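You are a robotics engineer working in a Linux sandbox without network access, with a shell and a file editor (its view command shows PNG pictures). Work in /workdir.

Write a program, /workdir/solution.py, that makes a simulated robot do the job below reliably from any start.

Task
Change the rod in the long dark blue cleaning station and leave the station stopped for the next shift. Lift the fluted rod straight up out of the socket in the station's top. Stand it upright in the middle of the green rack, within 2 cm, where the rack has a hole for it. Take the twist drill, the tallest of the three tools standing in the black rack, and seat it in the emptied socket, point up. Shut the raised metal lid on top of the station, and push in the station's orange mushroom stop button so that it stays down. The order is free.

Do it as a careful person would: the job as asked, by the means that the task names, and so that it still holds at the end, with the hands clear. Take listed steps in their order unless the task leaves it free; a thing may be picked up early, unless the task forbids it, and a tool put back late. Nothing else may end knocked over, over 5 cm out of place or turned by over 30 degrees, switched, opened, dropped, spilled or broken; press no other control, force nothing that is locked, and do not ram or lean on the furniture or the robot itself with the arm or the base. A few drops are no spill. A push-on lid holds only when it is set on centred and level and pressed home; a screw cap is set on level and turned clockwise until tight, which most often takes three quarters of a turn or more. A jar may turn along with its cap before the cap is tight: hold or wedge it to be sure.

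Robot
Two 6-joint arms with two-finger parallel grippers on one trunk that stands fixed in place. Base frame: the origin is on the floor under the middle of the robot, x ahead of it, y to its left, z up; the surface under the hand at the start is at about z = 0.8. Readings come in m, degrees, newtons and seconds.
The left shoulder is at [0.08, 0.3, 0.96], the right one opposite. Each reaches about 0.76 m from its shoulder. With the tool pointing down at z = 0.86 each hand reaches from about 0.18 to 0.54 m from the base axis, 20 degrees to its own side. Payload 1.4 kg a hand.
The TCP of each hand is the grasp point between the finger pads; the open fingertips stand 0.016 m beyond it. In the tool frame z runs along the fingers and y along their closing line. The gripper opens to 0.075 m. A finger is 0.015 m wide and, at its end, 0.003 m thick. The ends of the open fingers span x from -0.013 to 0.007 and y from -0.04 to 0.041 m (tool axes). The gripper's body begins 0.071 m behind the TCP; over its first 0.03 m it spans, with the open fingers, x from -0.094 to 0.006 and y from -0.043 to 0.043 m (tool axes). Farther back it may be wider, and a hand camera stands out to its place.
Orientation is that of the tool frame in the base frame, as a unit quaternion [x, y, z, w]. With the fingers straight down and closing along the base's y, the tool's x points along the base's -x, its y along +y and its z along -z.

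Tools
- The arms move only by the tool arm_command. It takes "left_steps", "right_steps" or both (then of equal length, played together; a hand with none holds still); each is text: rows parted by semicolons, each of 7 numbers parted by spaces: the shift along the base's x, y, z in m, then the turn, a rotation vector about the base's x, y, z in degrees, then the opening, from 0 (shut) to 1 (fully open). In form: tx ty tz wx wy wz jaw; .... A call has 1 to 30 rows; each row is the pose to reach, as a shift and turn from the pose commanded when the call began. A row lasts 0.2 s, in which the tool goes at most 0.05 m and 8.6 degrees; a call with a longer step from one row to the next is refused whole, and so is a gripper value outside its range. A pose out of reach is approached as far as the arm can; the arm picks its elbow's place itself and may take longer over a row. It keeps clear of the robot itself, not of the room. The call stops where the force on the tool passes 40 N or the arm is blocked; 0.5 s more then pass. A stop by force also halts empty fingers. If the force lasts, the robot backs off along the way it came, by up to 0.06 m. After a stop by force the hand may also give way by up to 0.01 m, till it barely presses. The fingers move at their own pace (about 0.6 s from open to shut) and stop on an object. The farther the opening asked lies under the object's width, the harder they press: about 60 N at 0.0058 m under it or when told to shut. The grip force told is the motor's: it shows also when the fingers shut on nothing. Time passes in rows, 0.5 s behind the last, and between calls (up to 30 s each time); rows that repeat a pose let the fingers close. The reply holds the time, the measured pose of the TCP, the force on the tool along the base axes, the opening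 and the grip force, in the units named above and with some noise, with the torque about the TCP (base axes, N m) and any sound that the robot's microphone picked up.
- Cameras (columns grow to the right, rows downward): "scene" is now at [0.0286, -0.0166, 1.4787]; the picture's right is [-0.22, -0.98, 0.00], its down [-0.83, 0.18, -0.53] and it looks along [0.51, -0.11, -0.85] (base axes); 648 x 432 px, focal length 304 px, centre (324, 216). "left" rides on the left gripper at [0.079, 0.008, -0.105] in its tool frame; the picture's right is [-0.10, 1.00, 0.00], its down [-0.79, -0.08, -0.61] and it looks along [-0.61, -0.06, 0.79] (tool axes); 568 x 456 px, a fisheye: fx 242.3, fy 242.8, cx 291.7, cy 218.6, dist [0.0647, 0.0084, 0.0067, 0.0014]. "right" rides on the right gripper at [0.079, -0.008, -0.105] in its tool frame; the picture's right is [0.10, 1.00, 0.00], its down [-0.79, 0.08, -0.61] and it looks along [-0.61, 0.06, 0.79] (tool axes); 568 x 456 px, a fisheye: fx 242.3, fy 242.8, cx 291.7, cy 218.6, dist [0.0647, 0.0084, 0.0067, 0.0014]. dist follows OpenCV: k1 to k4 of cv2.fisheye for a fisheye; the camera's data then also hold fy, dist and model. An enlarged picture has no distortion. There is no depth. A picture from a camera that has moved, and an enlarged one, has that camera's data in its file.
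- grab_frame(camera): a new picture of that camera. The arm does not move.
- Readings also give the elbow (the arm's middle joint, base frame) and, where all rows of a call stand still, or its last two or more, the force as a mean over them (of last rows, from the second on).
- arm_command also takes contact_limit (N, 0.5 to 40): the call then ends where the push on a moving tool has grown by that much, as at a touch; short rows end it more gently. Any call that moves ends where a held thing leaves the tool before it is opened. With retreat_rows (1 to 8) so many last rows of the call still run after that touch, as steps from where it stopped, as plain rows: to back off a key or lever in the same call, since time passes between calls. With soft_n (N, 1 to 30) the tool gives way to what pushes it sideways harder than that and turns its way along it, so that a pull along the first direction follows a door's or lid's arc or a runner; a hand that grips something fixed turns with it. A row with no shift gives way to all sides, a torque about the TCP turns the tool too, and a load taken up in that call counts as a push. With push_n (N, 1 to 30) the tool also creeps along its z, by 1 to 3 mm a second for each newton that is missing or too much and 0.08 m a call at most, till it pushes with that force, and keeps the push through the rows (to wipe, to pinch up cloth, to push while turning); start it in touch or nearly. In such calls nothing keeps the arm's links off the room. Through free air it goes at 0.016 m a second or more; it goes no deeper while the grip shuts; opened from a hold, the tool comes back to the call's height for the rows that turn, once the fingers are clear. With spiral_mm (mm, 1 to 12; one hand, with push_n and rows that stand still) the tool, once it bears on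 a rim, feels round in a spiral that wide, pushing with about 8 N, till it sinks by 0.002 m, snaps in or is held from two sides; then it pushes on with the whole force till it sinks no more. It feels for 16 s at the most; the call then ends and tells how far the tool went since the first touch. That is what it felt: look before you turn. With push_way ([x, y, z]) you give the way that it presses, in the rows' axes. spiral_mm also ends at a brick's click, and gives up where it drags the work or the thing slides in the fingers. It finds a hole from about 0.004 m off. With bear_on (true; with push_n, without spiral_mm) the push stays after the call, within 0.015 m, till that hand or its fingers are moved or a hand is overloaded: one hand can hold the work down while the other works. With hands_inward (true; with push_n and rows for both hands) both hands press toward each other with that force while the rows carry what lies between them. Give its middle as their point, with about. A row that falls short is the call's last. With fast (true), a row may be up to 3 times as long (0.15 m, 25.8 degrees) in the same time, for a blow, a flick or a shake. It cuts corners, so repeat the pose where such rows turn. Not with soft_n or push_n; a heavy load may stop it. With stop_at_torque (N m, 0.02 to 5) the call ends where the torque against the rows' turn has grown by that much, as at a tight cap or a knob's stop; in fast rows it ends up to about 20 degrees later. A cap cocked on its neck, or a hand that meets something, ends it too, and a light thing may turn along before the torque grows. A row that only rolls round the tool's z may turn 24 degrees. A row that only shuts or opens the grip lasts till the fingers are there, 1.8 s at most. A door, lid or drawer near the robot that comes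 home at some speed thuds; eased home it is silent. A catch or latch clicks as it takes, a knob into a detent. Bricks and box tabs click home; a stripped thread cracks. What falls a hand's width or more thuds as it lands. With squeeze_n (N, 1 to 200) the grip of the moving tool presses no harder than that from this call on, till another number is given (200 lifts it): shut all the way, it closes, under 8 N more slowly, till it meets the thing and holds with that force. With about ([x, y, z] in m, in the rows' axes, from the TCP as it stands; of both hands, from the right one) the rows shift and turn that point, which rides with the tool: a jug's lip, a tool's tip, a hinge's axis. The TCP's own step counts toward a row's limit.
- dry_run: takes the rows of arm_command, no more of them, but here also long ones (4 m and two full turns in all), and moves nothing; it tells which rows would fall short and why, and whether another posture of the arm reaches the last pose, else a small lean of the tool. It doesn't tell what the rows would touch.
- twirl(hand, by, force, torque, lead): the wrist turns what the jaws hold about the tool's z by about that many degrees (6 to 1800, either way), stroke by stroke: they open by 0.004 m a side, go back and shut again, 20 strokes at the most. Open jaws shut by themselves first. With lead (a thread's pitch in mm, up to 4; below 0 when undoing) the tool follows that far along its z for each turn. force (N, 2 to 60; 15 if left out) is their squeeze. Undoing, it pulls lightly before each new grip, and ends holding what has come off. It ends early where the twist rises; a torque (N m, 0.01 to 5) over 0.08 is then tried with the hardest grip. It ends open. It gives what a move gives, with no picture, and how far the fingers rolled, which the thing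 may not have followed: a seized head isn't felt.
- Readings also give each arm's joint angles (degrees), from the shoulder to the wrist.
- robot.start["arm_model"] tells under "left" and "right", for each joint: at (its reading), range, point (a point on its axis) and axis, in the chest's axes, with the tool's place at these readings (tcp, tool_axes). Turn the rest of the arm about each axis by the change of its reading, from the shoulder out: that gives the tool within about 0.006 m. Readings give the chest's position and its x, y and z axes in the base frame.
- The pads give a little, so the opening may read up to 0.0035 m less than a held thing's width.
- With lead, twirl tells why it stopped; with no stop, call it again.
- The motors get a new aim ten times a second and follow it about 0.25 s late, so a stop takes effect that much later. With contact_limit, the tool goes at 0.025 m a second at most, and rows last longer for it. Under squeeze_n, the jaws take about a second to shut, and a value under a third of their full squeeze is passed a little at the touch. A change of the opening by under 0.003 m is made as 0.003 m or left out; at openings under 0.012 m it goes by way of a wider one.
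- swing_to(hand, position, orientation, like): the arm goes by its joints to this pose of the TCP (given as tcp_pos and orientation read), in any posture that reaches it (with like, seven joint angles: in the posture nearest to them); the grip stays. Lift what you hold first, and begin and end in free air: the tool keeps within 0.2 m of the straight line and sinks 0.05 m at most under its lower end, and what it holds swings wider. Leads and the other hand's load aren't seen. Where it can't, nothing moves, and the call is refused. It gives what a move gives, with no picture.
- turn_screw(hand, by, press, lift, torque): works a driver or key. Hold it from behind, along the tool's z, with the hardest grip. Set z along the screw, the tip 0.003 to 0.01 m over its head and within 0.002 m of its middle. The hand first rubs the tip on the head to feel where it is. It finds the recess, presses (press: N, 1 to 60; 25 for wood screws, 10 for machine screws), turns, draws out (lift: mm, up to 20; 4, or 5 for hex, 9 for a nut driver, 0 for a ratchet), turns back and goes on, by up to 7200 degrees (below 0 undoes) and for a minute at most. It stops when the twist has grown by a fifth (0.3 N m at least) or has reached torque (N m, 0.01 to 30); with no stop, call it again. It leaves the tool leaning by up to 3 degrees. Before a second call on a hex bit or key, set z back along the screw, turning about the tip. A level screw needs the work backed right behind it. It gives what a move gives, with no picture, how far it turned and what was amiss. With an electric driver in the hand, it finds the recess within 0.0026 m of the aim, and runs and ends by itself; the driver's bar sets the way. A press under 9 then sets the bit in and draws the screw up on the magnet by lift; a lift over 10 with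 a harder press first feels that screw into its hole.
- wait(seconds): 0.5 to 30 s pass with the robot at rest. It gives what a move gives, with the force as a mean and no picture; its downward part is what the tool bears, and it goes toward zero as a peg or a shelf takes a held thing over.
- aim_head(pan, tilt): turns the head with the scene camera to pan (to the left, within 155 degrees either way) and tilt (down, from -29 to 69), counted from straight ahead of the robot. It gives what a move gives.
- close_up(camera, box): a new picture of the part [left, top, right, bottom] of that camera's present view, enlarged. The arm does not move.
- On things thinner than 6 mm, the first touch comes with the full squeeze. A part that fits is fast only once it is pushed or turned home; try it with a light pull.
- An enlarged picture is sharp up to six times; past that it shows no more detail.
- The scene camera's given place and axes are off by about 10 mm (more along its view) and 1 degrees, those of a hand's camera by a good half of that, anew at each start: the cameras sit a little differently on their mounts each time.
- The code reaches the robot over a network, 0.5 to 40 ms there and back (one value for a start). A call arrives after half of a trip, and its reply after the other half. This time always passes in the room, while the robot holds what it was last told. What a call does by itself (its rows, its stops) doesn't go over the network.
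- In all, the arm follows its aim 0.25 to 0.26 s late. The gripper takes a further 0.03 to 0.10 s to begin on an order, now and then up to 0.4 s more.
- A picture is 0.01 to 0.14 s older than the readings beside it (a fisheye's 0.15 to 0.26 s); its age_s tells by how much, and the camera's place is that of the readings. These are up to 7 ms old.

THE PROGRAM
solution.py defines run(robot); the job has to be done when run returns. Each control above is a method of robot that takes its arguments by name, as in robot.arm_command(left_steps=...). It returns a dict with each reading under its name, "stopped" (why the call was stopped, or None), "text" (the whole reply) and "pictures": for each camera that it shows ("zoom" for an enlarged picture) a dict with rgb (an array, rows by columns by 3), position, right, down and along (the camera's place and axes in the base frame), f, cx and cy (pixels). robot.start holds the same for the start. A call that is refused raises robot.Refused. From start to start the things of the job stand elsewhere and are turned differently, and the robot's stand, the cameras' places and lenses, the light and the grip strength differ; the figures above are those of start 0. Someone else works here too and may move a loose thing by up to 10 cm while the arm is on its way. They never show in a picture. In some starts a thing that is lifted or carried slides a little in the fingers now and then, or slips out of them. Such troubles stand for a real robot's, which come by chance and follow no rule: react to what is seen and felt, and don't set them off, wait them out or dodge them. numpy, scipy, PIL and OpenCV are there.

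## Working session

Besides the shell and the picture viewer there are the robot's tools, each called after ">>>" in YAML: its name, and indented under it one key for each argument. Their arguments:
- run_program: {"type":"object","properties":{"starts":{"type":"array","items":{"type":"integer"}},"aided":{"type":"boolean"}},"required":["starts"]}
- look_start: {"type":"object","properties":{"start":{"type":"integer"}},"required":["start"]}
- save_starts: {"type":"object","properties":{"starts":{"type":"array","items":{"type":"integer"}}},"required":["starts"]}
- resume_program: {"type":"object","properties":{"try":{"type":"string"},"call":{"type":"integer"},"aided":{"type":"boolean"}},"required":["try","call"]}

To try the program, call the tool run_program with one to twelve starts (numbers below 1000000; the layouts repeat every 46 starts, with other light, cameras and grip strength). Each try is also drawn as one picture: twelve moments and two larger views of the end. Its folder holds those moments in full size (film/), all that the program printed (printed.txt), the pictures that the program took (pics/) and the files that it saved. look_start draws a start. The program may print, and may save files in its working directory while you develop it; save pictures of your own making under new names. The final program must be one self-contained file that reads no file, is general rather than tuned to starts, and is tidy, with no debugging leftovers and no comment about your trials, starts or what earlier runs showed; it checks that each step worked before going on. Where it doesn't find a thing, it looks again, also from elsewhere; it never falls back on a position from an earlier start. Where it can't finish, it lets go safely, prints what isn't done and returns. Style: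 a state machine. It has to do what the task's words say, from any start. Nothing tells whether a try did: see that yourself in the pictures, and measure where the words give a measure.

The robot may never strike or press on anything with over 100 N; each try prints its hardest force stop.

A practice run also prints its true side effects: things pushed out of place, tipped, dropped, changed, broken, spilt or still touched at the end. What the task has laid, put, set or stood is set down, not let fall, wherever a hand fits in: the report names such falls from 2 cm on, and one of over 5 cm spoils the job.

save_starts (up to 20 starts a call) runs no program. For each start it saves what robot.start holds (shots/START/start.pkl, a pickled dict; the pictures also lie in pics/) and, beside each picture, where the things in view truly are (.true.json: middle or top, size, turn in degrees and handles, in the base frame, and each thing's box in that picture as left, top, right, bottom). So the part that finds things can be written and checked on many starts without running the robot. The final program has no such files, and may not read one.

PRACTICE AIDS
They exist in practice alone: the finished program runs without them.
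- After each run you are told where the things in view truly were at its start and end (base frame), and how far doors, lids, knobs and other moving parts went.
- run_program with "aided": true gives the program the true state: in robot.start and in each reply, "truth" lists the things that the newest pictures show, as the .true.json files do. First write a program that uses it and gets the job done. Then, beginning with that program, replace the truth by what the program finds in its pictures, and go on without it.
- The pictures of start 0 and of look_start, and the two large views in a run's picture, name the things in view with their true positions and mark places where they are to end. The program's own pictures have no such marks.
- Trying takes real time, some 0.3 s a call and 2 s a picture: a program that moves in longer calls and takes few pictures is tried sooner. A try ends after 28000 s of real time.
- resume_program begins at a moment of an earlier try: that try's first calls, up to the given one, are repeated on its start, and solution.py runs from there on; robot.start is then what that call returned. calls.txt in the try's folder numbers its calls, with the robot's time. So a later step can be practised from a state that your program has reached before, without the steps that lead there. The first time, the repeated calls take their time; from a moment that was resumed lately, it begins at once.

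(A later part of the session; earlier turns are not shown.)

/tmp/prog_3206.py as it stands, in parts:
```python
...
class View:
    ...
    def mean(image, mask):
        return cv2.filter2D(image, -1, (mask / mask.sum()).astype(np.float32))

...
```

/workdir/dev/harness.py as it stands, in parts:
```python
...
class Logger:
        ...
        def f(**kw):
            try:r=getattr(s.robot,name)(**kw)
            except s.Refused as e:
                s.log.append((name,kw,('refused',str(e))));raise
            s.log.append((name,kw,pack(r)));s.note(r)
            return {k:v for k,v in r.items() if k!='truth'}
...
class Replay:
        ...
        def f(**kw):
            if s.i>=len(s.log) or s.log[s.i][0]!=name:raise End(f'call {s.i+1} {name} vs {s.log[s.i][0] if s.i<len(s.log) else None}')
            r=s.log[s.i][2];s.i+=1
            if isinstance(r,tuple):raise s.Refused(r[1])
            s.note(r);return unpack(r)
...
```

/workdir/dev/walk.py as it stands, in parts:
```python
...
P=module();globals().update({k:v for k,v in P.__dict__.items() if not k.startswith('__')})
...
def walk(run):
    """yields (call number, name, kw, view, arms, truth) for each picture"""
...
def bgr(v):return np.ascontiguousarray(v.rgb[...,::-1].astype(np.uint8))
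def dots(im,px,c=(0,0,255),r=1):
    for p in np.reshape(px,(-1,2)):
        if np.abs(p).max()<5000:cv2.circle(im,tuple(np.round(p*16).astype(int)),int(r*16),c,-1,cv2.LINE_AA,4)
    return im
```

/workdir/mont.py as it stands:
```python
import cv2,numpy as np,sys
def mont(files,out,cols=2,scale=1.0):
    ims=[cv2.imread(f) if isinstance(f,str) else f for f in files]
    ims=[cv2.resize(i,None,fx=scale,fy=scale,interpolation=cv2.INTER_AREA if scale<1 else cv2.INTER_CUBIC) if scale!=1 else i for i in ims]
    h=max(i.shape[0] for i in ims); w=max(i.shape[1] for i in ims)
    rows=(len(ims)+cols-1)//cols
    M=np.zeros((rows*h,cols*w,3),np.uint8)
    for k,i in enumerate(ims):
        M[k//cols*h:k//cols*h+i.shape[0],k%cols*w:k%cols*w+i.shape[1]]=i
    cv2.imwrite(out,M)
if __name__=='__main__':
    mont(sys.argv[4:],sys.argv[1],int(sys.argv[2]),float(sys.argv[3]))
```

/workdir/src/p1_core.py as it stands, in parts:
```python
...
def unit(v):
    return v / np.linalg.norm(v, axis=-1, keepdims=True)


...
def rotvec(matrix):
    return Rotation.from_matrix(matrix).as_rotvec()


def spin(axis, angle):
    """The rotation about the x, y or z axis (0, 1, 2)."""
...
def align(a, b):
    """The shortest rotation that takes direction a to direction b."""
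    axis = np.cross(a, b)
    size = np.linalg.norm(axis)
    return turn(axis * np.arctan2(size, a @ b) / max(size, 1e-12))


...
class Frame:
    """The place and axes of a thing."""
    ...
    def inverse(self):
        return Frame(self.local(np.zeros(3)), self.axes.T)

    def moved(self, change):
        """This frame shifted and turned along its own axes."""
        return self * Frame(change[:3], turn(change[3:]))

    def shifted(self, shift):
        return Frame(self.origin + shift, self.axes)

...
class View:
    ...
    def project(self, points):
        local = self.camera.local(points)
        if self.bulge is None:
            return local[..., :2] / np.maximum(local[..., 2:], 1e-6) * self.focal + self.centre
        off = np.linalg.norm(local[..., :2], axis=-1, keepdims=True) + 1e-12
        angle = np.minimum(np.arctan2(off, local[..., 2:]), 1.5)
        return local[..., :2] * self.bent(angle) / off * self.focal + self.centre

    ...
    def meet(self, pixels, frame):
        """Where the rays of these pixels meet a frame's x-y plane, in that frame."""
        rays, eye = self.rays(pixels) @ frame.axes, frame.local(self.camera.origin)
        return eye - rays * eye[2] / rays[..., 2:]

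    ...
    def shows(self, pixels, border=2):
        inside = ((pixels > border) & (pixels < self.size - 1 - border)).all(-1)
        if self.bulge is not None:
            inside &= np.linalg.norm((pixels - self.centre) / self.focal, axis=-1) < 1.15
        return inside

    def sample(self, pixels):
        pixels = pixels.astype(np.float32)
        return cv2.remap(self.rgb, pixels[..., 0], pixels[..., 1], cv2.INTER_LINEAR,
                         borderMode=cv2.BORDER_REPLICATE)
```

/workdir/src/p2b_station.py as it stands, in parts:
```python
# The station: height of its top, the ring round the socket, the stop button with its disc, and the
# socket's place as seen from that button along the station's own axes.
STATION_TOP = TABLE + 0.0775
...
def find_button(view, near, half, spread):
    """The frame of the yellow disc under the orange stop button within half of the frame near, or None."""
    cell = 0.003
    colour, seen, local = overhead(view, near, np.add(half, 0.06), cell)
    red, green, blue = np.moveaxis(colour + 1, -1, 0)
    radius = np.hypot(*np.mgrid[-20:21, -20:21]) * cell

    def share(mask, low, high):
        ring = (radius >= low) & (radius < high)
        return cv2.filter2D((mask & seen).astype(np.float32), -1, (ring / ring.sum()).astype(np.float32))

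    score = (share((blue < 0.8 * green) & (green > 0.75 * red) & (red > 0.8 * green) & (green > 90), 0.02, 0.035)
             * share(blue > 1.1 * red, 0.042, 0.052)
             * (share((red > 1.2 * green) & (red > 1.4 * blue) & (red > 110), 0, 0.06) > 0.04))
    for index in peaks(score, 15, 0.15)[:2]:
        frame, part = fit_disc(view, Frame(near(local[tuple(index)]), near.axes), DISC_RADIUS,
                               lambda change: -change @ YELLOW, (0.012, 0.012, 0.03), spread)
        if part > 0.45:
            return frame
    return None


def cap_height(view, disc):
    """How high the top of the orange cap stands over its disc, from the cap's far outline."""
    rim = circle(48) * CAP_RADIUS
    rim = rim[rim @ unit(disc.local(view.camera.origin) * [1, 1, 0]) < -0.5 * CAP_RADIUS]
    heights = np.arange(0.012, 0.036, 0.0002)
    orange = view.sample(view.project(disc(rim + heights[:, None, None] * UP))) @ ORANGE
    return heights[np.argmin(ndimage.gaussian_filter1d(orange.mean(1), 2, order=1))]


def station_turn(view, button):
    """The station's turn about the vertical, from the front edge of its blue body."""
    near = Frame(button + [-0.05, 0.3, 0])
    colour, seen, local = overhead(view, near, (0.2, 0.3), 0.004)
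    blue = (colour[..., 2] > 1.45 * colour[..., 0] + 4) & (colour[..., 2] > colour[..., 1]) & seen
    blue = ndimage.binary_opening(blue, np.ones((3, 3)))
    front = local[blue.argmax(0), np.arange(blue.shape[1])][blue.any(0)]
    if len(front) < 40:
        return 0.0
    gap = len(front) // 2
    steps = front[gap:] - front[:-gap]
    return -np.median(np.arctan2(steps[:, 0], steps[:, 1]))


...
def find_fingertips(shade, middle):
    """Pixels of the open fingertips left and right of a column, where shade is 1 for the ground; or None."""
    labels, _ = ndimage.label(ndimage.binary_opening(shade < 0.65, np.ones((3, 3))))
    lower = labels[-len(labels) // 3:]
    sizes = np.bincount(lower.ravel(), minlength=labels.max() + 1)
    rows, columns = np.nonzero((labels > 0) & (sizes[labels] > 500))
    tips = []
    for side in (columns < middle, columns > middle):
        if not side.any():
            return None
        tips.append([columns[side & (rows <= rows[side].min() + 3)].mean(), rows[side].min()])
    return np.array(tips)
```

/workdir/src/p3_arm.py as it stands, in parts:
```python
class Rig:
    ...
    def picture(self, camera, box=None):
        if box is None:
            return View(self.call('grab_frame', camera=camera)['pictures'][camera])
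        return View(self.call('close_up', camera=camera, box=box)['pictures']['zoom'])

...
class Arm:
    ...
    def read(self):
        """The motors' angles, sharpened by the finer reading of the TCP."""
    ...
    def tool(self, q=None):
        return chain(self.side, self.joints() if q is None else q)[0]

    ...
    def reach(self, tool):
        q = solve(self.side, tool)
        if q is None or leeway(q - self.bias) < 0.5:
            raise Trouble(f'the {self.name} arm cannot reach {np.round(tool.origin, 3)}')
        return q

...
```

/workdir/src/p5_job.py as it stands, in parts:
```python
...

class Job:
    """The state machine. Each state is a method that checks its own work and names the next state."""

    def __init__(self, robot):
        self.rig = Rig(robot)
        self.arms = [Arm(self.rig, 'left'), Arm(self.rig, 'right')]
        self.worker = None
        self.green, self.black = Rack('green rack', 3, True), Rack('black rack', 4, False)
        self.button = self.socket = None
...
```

```bash
cd /workdir; mkdir -p old; cp -r src old/src_ctx2; rm src/p2b_station.py src/p2c_rod.py
cat > src/p2_vision.py <<'E'
# The racks: spacing of the holes, their bore and chamfer, and the height of the top.
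PITCH, BORE, CHAMFER, RACK_TOP = 0.038, 0.0055, 0.0008, TABLE + 0.034

# The station: height of its top, the ring round the socket, the stop button with its disc, and the
# socket's place as seen from that button along the station's own axes.
STATION_TOP = TABLE + 0.0745
RING_RADIUS, RING_WALL = 0.01255, 0.0004
DISC_RADIUS, CAP_RADIUS, CAP_HEIGHT, CAP_TRAVEL = 0.036, 0.0213, 0.03, 0.006
BUTTON_TO_SOCKET = np.array([0.046, 0.398, 0.0])

ROD_RADIUS = 0.005
FINGERTIPS = np.array([[0.004, -0.039, 0.016], [0.004, 0.039, 0.016]])

# Colour blends that tell a thing from its surroundings.
BRIGHT = np.array([0.33, 0.34, 0.33])
GREY_ON_BLUE = np.array([1.0, 0.0, -0.75])
YELLOW = np.array([0.3, 0.7, -1.0])
ORANGE = np.array([1.0, -1.0, 0.0])

# How far a frame may be off along and about its own axes.
LOOSE = np.array([0.03, 0.03, 0.03, 0.1, 0.1, 0.3])
FROM_HEAD = np.array([0.1, 0.1, 0.01, 0.01, 0.01, 0.3])
TIGHT = np.array([0.002, 0.004, 0.002, 0.02, 0.004, 0.02])


def circle(count):
    angles = np.arange(count) * 2 * np.pi / count
    return np.stack([np.cos(angles), np.sin(angles), np.zeros(count)], 1)


def overhead(view, frame, half, cell):
    """The picture laid onto a frame's x-y plane: colours, what the picture covers, and local places."""
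    along = [np.arange(-h, h + cell / 2, cell) for h in np.broadcast_to(half, 2)]
    local = np.stack(np.meshgrid(*along, [0.0], indexing='ij'), -1)[:, :, 0]
    pixels = view.project(frame(local))
    return view.sample(pixels), view.shows(pixels), local


def mean_under(image, mask):
    return cv2.filter2D(image.astype(np.float32), -1, (mask / mask.sum()).astype(np.float32))


def peaks(score, apart, least):
    """Indices of the local maxima of a score, the best first."""
    found = np.argwhere((score == ndimage.maximum_filter(score, apart)) & (score > least))
    return found[np.argsort(-score[tuple(found.T)])]


def settle(frame, misses, spread, scale, guess=None):
    """The frame near this one that makes misses(frame) small; spread is how far it may be off."""
    hop = frame.inverse() * (guess or frame)
    fit = least_squares(lambda x: np.r_[misses(frame.moved(x * spread)), x * scale],
                        np.r_[hop.origin, rotvec(hop.axes)] / spread, loss='soft_l1', f_scale=scale, max_nfev=40)
    return frame.moved(fit.x * spread)


def outward(view, frame, points, tangents):
    """Pixels of the points of an anticlockwise outline, and its outward normals there."""
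    pixels = view.project(frame(points))
    along = unit(view.project(frame(points + 1e-4 * tangents)) - pixels)
    return pixels, along[..., ::-1] * [-1, 1]


def edge_offsets(view, pixels, normals, reach, contrast):
    """How far along each normal the strongest edge lies, in pixels, and its strength; zero for none."""
    offsets = np.arange(-reach - 3, reach + 3.1, 0.5)
    across = pixels[:, None] + normals[:, None] * offsets[:, None]
    strip = np.mean([view.sample(across + k * normals[:, None, ::-1] * [-1, 1]) for k in (-1, 0, 1)], 0)
    strength = contrast(2 * ndimage.gaussian_filter1d(strip, 2.0, axis=1, order=1)[:, 6:-6])
    top = strength.argmax(1)
    inner = np.clip(top, 1, strength.shape[1] - 2)
    before, peak, after = (strength[np.arange(len(top)), inner + k] for k in (-1, 0, 1))
    shift = 0.5 * (after - before) / np.maximum(2 * peak - before - after, 1e-6)
    return offsets[inner + 6] + np.clip(shift, -1, 1) * 0.5, peak * (top == inner)


def fit_outline(view, frame, outline, contrast, reach, spread):
    """Fits a thing to its outline in a picture. Gives its frame, and which points of the outline were seen.

    outline(eye) gives points and tangents in the thing's frame; contrast rates a colour change outward.
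    The search goes by reach across, up and along the line of sight.
    """
    points, tangents = outline(frame.local(view.camera.origin))
    pixels, normals = outward(view, frame, points, tangents)
    way = frame(points.mean(0)) - view.camera.origin
    sight, across = unit(way), unit(np.cross(frame.up, way))
    pixel = np.linalg.norm(way) / view.focal[0]
    blur = max(1.2, max(reach[:2]) / pixel / 20)
    steps = np.array([1, 1, 1.5 * view.focal[0] / np.ptp(pixels, axis=0).max()]) * pixel * blur
    counts = (np.array(reach) / steps).astype(int)
    shifts = np.stack(np.meshgrid(*[np.arange(-n, n + 1) for n in counts]), -1).reshape(-1, 3) * steps
    shifts = shifts @ [across, np.cross(sight, across), sight]
    smooth = copy.copy(view)
    smooth.rgb = cv2.GaussianBlur(view.rgb, (0, 0), blur)
    scores = []
    for some in np.array_split(shifts, len(shifts) // 2000 + 1):
        trial = view.project(frame(points) + some[:, None])
        change = smooth.sample(trial + normals * blur) - smooth.sample(trial - normals * blur)
        scores.append(np.sqrt(np.maximum(contrast(change), 0) * view.shows(trial)).mean(1))
    fitted = frame.shifted(shifts[np.argmax(np.concatenate(scores))])
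    for window in (2 * blur + 2, 3, 2.5):
        points, tangents = outline(fitted.local(view.camera.origin))
        pixels, normals = outward(view, fitted, points, tangents)
        offset, strength = edge_offsets(view, pixels, normals, window, contrast)
        seen = view.shows(pixels) & (strength > max(1.0, 0.15 * np.percentile(strength, 80)))
        found = pixels + normals * offset[:, None]

        def misses(trial):
            return np.sum((view.project(trial(points)) - found) * normals, 1) * seen

        fitted = settle(frame, misses, spread, 0.4, fitted)
    return fitted, seen & (np.abs(misses(fitted)) < 0.8)


def brighter(change):
    return change @ BRIGHT


def disc_outline(radius):
    def outline(eye):
        spokes = circle(72)
        return spokes * radius - RING_WALL * np.outer(spokes @ eye > 0, UP), np.cross(UP, spokes)
    return outline


def rod_outline(eye, low, high):
    """Both flanks of an upright rod between two heights, then the near side of its lower end."""
    toward, aside = np.arctan2(eye[1], eye[0]), np.arccos(ROD_RADIUS / np.hypot(eye[0], eye[1]))
    heights = np.linspace(low + 0.0012, high, 20)
    angles = toward + np.r_[np.repeat([aside, -aside], 20), np.linspace(-1, 1, 20)]
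    spokes = np.c_[np.cos(angles), np.sin(angles), np.zeros(60)]
    points = spokes * ROD_RADIUS + np.outer(np.r_[heights, heights, np.full(20, low)], UP)
    return points, np.vstack([np.repeat([UP, -UP], 20, 0), np.cross(UP, spokes[40:])])


def fit_foot(view, foot, arm_length, play):
    """The frame of a held rod's foot, which may have slid and swung by play; None if it is not made out.

    The rod mirrors the plain surface under it, darker; its width there tells its distance.
    """
    grip = Frame(arm_length * UP)
    spread = np.array([play / 10, 0.001, play, 0.005, play / arm_length, 1e-4])
    fitted, seen = fit_outline(view, foot * grip, lambda eye: rod_outline(eye, -arm_length, 0.013 - arm_length),
                               brighter, (0.003, play, play), spread)
    print('DBG foot', seen.reshape(3, -1).mean(1), np.round(1000 * foot.local((fitted * grip.inverse()).origin), 1))
    return fitted * grip.inverse() if seen.reshape(3, -1).mean(1).min() > 0.4 else None


def stands_in(view, mouth):
    """Whether the picture shows the flanks of a rod that stands in a hole."""
    _, seen = fit_outline(view, mouth, lambda eye: [part[:40] for part in rod_outline(eye, 0.003, 0.014)],
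                          brighter, (0.0015, 0, 0), np.array([0.001, 0.001, 1e-4, 0.02, 0.002, 1e-4]))
    print('DBG stands', seen.reshape(2, -1).mean(1))
    return seen.reshape(2, -1).mean(1).min() > 0.5


def dark_spots(view, frame, half):
    """Hole-sized dark spots on a frame's plane: local places and the colour round each."""
    cell = 0.001
    colour, seen, local = overhead(view, frame, half, cell)
    shade = np.log(colour.max(-1) + 6)
    across, down = np.mgrid[-12:13, -12:13] * cell
    radius, angle = np.hypot(across, down) / (BORE + CHAMFER), np.arctan2(down, across)
    ring = (radius > 1.3) & (radius < 1.8)
    around = np.sort([mean_under(shade, ring & (np.cos(angle - k * np.pi / 4) > 0.9)) for k in range(8)], 0)
    score = (around[0] + around[1]) / 2 - mean_under(shade, radius < 0.62)
    found = tuple(peaks(score * ndimage.binary_erosion(seen, iterations=8), 15, 0.18)[:80].T)
    return local[found], mean_under(colour, ring)[found]


def greenness(colour):
    return (colour[..., 1] - np.maximum(colour[..., 0], colour[..., 2])) / (colour[..., 1] + 10)


def match_grid(spots, columns, rows, slack):
    """The best grid of holes among the spots: which spots, and their cells counted from the middle."""
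    best = (0.0, [], [])
    flat = spots[:, :2]
    terms = np.c_[flat, np.ones(len(flat))]
    last = np.array([columns - 1, rows - 1])
    for corner in flat:
        steps = flat - corner
        near = steps[np.abs(np.log(np.linalg.norm(steps, axis=1) / PITCH + 1e-9)) < slack]
        for a, b in itertools.permutations(near, 2):
            if (a[0] * b[1] - a[1] * b[0]) < np.cos(1.2 * slack) * np.linalg.norm(a) * np.linalg.norm(b):
                continue
            cells = steps @ np.linalg.inv([a, b])
            for tolerance in (0.2, 0.25, 0.2):
                whole = np.round(cells)
                hit = (np.linalg.norm(cells - whole, axis=1) < tolerance) & (np.abs(whole).max(1) <= 3)
                cells = terms @ np.linalg.lstsq(terms[hit], whole[hit], rcond=None)[0]
            worth = hit * (1 - 2 * np.linalg.norm(cells - whole, axis=1))
            for start in itertools.product(range(1 - columns, 1), range(1 - rows, 1)):
                index = whole - start
                inside = hit & (index >= 0).all(1) & (index <= last).all(1)
                if worth[inside].sum() > best[0] and (np.ptp(index[inside], axis=0) == last).all():
                    best = (worth[inside].sum(), np.flatnonzero(inside), index[inside] - last / 2)
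    return best[1:]


class Rack:
    """A block with a grid of holes. Its frame lies in the middle of its top; tools maps holes to heights."""

    top, depth = RACK_TOP, 0.026

    def __init__(self, name, rows, green):
        self.name, self.rows, self.green = name, rows, green
        self.holes = np.array([[i - 1, j - (rows - 1) / 2, 0] for i in range(3) for j in range(rows)]) * PITCH
        self.half = np.array([3, rows]) * PITCH / 2 + 0.001
        self.frame, self.tools, self.overview = None, {}, None

    def find(self, view, near, half, slack, spread):
        """The rack's frame if the picture shows it within half of the frame near, else None."""
        spots, colours = dark_spots(view, near, half)
        spots = spots[(greenness(colours) > 0.1) == self.green]
        used, cells = match_grid(spots, 3, self.rows, slack)
        if len(used) < self.rows + 3:
            return None
        model, places = np.c_[cells * PITCH, np.zeros(len(cells))], spots[used]
        product = (model - model.mean(0)).T @ (places - places.mean(0))
        angle = np.arctan2(product[0, 1] - product[1, 0], product[0, 0] + product[1, 1])
        frame = Frame(near(places.mean(0) - spin(2, angle) @ model.mean(0)), near.axes @ spin(2, angle))
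        pixels = view.project(near(places))
        frame = settle(frame, lambda f: (view.project(f(model)) - pixels).ravel(), spread, 1.0)
        if np.median(np.linalg.norm(view.meet(pixels, frame) - model, axis=1)) > 0.002:
            return None
        alike = np.pi / 2 if self.rows == 3 else np.pi
        return frame * Frame(np.zeros(3), spin(2, -alike * np.round(angle / alike)))

    def outline(self, eye):
        """The edge of each hole's dark part: its bore, or its rim where that hides the chamfer."""
        spokes = circle(16)
        hidden = ((eye - self.holes) @ spokes.T > eye[2])[..., None]
        points = self.holes[:, None] + spokes * BORE + CHAMFER * np.where(hidden, spokes, -UP)
        return points.reshape(-1, 3), np.tile(np.cross(UP, spokes), (len(self.holes), 1))

    def refine(self, view, near, reach, spread):
        """The frame fitted to the holes in the picture, or None if they don't bear it out."""
        frame, seen = fit_outline(view, near, self.outline, brighter, reach, spread)
        print('DBG holes', seen.reshape(-1, 16).sum(1), np.round(1000 * near.local(frame.origin), 1))
        return frame if (seen.reshape(-1, 16).mean(1) > 0.6).sum() >= 4 else None

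    def measure_tools(self, views):
        """Tells the height of what stands in each hole from pictures taken from different sides."""
        heights, offsets = np.arange(0.014, 0.095, 0.001), np.linspace(-0.0065, 0.0065, 27)
        self.tools = {}
        for index, hole in enumerate(self.holes):
            busy = []
            for view, frame in views:
                aside = unit(np.cross(UP, frame.local(view.camera.origin) - hole))
                pixels = view.project(frame(hole + heights[:, None, None] * UP + offsets[:, None] * aside))
                shade = ndimage.gaussian_filter(np.log(view.sample(pixels) @ BRIGHT + 15), 0.7)
                busy.append(np.where(view.shows(pixels).all(1), np.ptp(shade, axis=1), np.inf))
            filled = np.r_[0, np.cumsum(np.where(np.min(busy, 0) > 0.2, 1, -2))]
            if filled.argmax() > 15:
                self.tools[index] = heights[filled.argmax() - 1]


class Socket:
    """The socket in the station's top, known by the steel ring round it. Its frame has the station's axes."""

    name, top, depth = 'socket', STATION_TOP, 0.0185
    holes = np.zeros((1, 3))

    def __init__(self):
        self.frame, self.tools = None, {}

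    @staticmethod
    def fit(view, near, reach, spread):
        def contrast(change):
            return -change @ GREY_ON_BLUE + 0.3 * np.linalg.norm(change, axis=-1)

        frame, seen = fit_outline(view, near, disc_outline(RING_RADIUS), contrast, reach, spread)
        print('DBG ring', round(seen.mean(), 2), np.round(1000 * near.local(frame.origin), 1))
        return Frame(frame.origin, align(near.up, frame.up) @ near.axes), seen.mean()

    def refine(self, view, near, reach, spread):
        """The frame fitted to the ring in the picture, or None if it doesn't bear it out."""
        frame, share = self.fit(view, near, reach, spread)
        return frame if share > 0.5 else None

    def find(self, view, near, half, spread):
        """The ring's frame within half of the frame near, or None."""
        cell = 0.001
        colour, seen, local = overhead(view, near, half + 0.02, cell)
        across, down = np.mgrid[-20:21, -20:21] * cell
        radius, angle = np.hypot(across, down) / RING_RADIUS, np.arctan2(down, across)
        grey, steps = colour @ GREY_ON_BLUE, []
        for k in range(8):
            sector = np.cos(angle - k * np.pi / 4) > 0.9
            steps.append(mean_under(grey, sector & (abs(radius - 0.75) < 0.13))
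                         - mean_under(grey, sector & (abs(radius - 1.35) < 0.2)))
        score = np.sort(steps, 0)[1:4].mean(0) * seen
        fits = [self.fit(view, Frame(near(local[tuple(index)]), near.axes), (0.002, 0.002, 0.02), spread)
                for index in peaks(score, 15, 5)[:3]]
        frame, share = max(fits, key=lambda fit: fit[1], default=(None, 0))
        return frame if share > 0.6 else None


def yellowish(colour):
    red, green, blue = np.moveaxis(colour, -1, 0)
    return (blue < 0.8 * green) & (green > 0.75 * red) & (red > 0.8 * green) & (green > 90)


def find_button(view, near, half, spread):
    """The frame of the yellow disc under the orange stop button within half of the frame near, or None."""
    cell = 0.003
    colour, seen, local = overhead(view, near, np.add(half, 0.06), cell)
    red, green, blue = np.moveaxis(colour, -1, 0)
    radius = np.hypot(*np.mgrid[-20:21, -20:21]) * cell

    def share(mask, low, high):
        ring = (radius >= low) & (radius < high)
        return mean_under(mask & seen, ring) / np.maximum(mean_under(seen, ring), 0.5)

    score = (share(yellowish(colour), 0.02, 0.035) * share(blue > 1.1 * red, 0.042, 0.052)
             * (share((red > 1.2 * green) & (red > 1.4 * blue) & (red > 110), 0, 0.085) > 0.02))
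    for index in peaks(score, 15, 0.15)[:2]:
        frame, rim = fit_outline(view, Frame(near(local[tuple(index)]), near.axes), disc_outline(DISC_RADIUS),
                                 lambda change: -change @ YELLOW, (0.012, 0.012, 0.03), spread)
        print('DBG disc', round(rim.mean(), 2), round(score[tuple(index)], 2))
        if rim.mean() > 0.45:
            return Frame(frame.origin, align(near.up, frame.up) @ near.axes)
    return None


def cap_height(view, disc):
    """How high the top of the orange cap stands over its disc, from the cap's far outline."""
    rim = circle(48) * CAP_RADIUS
    rim = rim[rim @ unit(disc.local(view.camera.origin) * [1, 1, 0]) < -0.5 * CAP_RADIUS]
    heights = np.arange(0.012, 0.036, 0.0002)
    orange = view.sample(view.project(disc(rim + heights[:, None, None] * UP))) @ ORANGE
    return heights[np.argmin(ndimage.gaussian_filter1d(orange.mean(1), 2, order=1))]


def station_turn(view, button):
    """The station's turn about the vertical, from the front edge of its blue body."""
    near = Frame(button + [-0.05, 0.3, 0])
    colour, seen, local = overhead(view, near, (0.2, 0.3), 0.004)
    blue = (colour[..., 2] > 1.45 * colour[..., 0] + 4) & (colour[..., 2] > colour[..., 1]) & seen
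    blue = ndimage.binary_opening(blue, np.ones((3, 3)))
    front = local[blue.argmax(0), np.arange(blue.shape[1])][blue.any(0)]
    if len(front) < 40:
        return 0.0
    gap = len(front) // 2
    steps = front[gap:] - front[:-gap]
    return -np.median(np.arctan2(steps[:, 0], steps[:, 1]))


def find_fingertips(shade, middle):
    """Pixels of the open fingertips left and right of a column, where shade is 1 for the ground; or None."""
    labels, _ = ndimage.label(ndimage.binary_opening(shade < 0.65, np.ones((3, 3))))
    lower = labels[-len(labels) // 3:]
    sizes = np.bincount(lower.ravel(), minlength=labels.max() + 1)
    rows, columns = np.nonzero((labels > 0) & (sizes[labels] > 500))
    tips = []
    for side in (columns < middle, columns > middle):
        if not side.any():
            return None
        tips.append([columns[side & (rows <= rows[side].min() + 3)].mean(), rows[side].min()])
    return np.array(tips)
E
sed -i 's/^    radius = np.hypot(\*np.mgrid\[-20:21, -20:21\]) \* cell$/    radius = np.hypot(*np.mgrid[-29:30, -29:30]) * cell/' src/p2_vision.py
python3 - <<'E'
p='src/p5_job.py';s=open(p).read()
s=s[s.index('class Job'):]
open(p,'w').write(s)
E
cat > dev/an11.py <<'E'
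from walk import *
P.print=print
K=Socket();G=Rack('g',3,True);B=Rack('b',4,False);mount=np.array([0,-7.8,-5.6])/1000
held=None;green=None;ims=[]
for i,h,kw,v,arms,T in walk('/workdir/runs/016_start8'):
    a=arms['left'];a.mount=mount
    if i==21:f=G.find(v,Frame([.35,.3,RACK_TOP]),.26,.15,FROM_HEAD);f=G.refine(v,f,(.002,.002,.002),FROM_HEAD);gv=[(v,f)];f=B.find(v,Frame([.35,.3,RACK_TOP]),.26,.15,FROM_HEAD);f=B.refine(v,f,(.002,.002,.002),FROM_HEAD);bv=[(v,f)]
    if i==45:f=B.find(v,bv[0][1],.1,.4,LOOSE);f=B.refine(v,f,(.002,.002,.002),LOOSE);bv.append((v,f));B.measure_tools(bv);print(B.tools,f.origin)
    if i==48:f=G.find(v,gv[0][1],.1,.4,LOOSE);green=G.refine(v,f,(.002,.002,.002),LOOSE);gv.append((v,green));G.measure_tools(gv);print(G.tools,green.origin)
    if i==52:sock=K.find(v,Frame([.742,.311,STATION_TOP]),.03,LOOSE)
    if 61<=i<=81:
        print(i,end=' ');sock=K.refine(v,sock,(.008,.006,.008),TIGHT) or sock;print(sock.origin,sock.up,end=' ');stands_in(v,sock)
    if i==73:held=a.tool().inverse()*sock.shifted(-K.depth*sock.up);print(held.origin)
    if i in(81,83,85,88,89,92,93):
        print(i,end=' ');f=fit_foot(v,a.tool()*held,0.088,0.012)
        if f:ims.append(dots(bgr(v),v.project(f(rod_outline(f.local(v.camera.origin),0,0.013)[0])),r=0.6))
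        if i==93:held=a.tool().inverse()*f
    if i in(88,92) or i>=95:
        print(i,end=' ');t=time.time();green=G.refine(v,green,(.012,.008,.012) if i==88 else (.003,.002,.002),LOOSE) or green;print(green.up,(1000*green.local((a.tool()*held).origin)).round(1),round(time.time()-t,2))
E
cd dev; python3 an11.py
```

```text
DBG holes [16 16 16 16 16 16 16 16  8] [ 3.9  1.4 -4.2]
DBG holes [16 16 12 16 16 11 16 16 16  8 16 16] [ 4.2  0.6 -4.9]
DBG holes [13 11  6  8 13  4 12 11 16  7 16 14] [ 0.6 -0.2  2.5]
{2: np.float64(0.05699999999999996), 5: np.float64(0.06499999999999996), 9: np.float64(0.04999999999999997)} [0.4076 0.1506 0.8342]
DBG holes [14 15 15 15 16 16 16 16  5] [-0.3  0.4  3.9]
{8: np.float64(0.04999999999999997)} [0.4561 0.3122 0.8326]
DBG ring 0.85 [2.  0.6 0.2]
61 DBG ring 0.82 [ 0.9 -2.5  1.8]
[0.747  0.3131 0.8765] [ 0.0109 -0.0069  0.9999] DBG stands [0.95 1.  ]
63 DBG ring 0.81 [ 0.  -3.1  0.7]
[0.747  0.31   0.8772] [ 0.0125 -0.0077  0.9999] DBG stands [1. 1.]
65 DBG ring 0.67 [-0.4 -1.   0.1]
[0.7466 0.309  0.8772] [ 0.0077 -0.0082  0.9999] DBG stands [1. 1.]
67 DBG ring 0.56 [ 0.5 -0.2  0.7]
[0.7471 0.3088 0.8779] [ 0.0045 -0.0072  1.    ] DBG stands [1.  0.9]
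69 DBG ring 0.56 [-0. -0.  0.]
[0.7471 0.3088 0.8779] [ 0.005  -0.0062  1.    ] DBG stands [1.  0.9]
71 DBG ring 0.64 [ 0.  -0.4  0.9]
[0.7471 0.3083 0.8788] [ 0.0046 -0.0035  1.    ] DBG stands [1. 1.]
73 DBG ring 0.65 [ 0.2  0.5 -0.5]
[0.7473 0.3088 0.8784] [ 0.0049 -0.0071  1.    ] DBG stands [1. 1.]
[0.0799 0.001  0.0258]
75 DBG ring 0.62 [-0.3 -0.4  0.4]
[0.7471 0.3085 0.8788] [ 0.0055 -0.0075  1.    ] DBG stands [1. 1.]
77 DBG ring 0.72 [ 0.2  0.  -0.1]
[0.7473 0.3085 0.8787] [ 0.0094 -0.007   0.9999] DBG stands [1. 1.]
79 DBG ring 0.81 [-0.3  0.5  0.1]
[0.747  0.309  0.8788] [ 0.0105 -0.0066  0.9999] DBG stands [1. 1.]
81 DBG ring 0.81 [ 0.5  0.3 -0.2]
[0.7475 0.3093 0.8786] [ 0.0112 -0.0071  0.9999] DBG stands [0.95 0.95]
81 DBG foot [1.   1.   0.95] [ 0.6 -0.2  0.4]
83 DBG foot [0.8 1.  0.9] [ 4.8 -0.1 -1.1]
85 DBG foot [0.85 0.35 0.1 ] [-3.1  0.7  9.8]
88 DBG foot [0.75 0.9  1.  ] [ 1.4 -0.9 -0. ]
88 DBG holes [10 15  8 16 16 16 16  4  8] [-0.2 -3.6  2.2]
[ 0.0072 -0.0082  0.9999] [-10.3   4.3   8.9] 0.49
89 DBG foot [0.75 0.85 0.95] [ 0.9 -0.9  0.2]
92 DBG foot [0.7 1.  1. ] [ 0.4 -0.4 -0.1]
92 DBG holes [12 16 11 16  6 16 15  4  7] [-0.   0.3 -0.1]
[ 0.0081 -0.008   0.9999] [-8.   3.9 -0.2] 0.05
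93 DBG foot [0.7 1.  1. ] [ 0.4 -0.4 -0.1]
95 DBG holes [10 16  9 16  4 16 14  5  7] [-0.   0.5  0. ]
[ 0.0081 -0.0078  0.9999] [-2.9 -0.4 -0.4] 0.05
97 DBG holes [10 16 11 16  2 16 14  4  7] [ 0.2 -0.9  0.2]
[ 0.0076 -0.009   0.9999] [-2.9 -0.2 -0.2] 0.05
99 DBG holes [10 16 11 16  4 16 14  4  7] [-0.1  0.3  0.2]
[ 0.0075 -0.0081  0.9999] [-2.8 -0.2 -0.5] 0.05
101 DBG holes [ 9 16 10 16  7 16 14  3  6] [-0.3  0.5 -0.5]
[ 0.0085 -0.0082  0.9999] [-0.4  0.5 -2.9] 0.05
103 DBG holes [ 9 16 11 16  9 16 15  3  5] [-0.3 -0.2  0. ]
[ 0.009  -0.0079  0.9999] [ 0.1  0.6 -5.5] 0.05
105 DBG holes [ 9 15 12 16  9 14 14  2  5] [ 0.  -1.2  0.2]
[ 0.0091 -0.0077  0.9999] [ 0.1  0.8 -9.2] 0.05
107 DBG holes [12 14 15 16 10 15 13  2  7] [-0.2  0.6 -0.2]
[ 0.009  -0.007   0.9999] [ -0.1  -0.  -16.7] 0.05
109 DBG holes [12 15 13 13  7 13 10  1  8] [-0.   0.1  0.3]
[ 0.0088 -0.007   0.9999] [  0.1   0.5 -23.9] 0.06
111 DBG holes [ 9 15 13 12  7 13 10  1  8] [ 0.2 -0.1 -0. ]
[ 0.0092 -0.0077  0.9999] [  1.2   0.6 -26.5] 0.05
```

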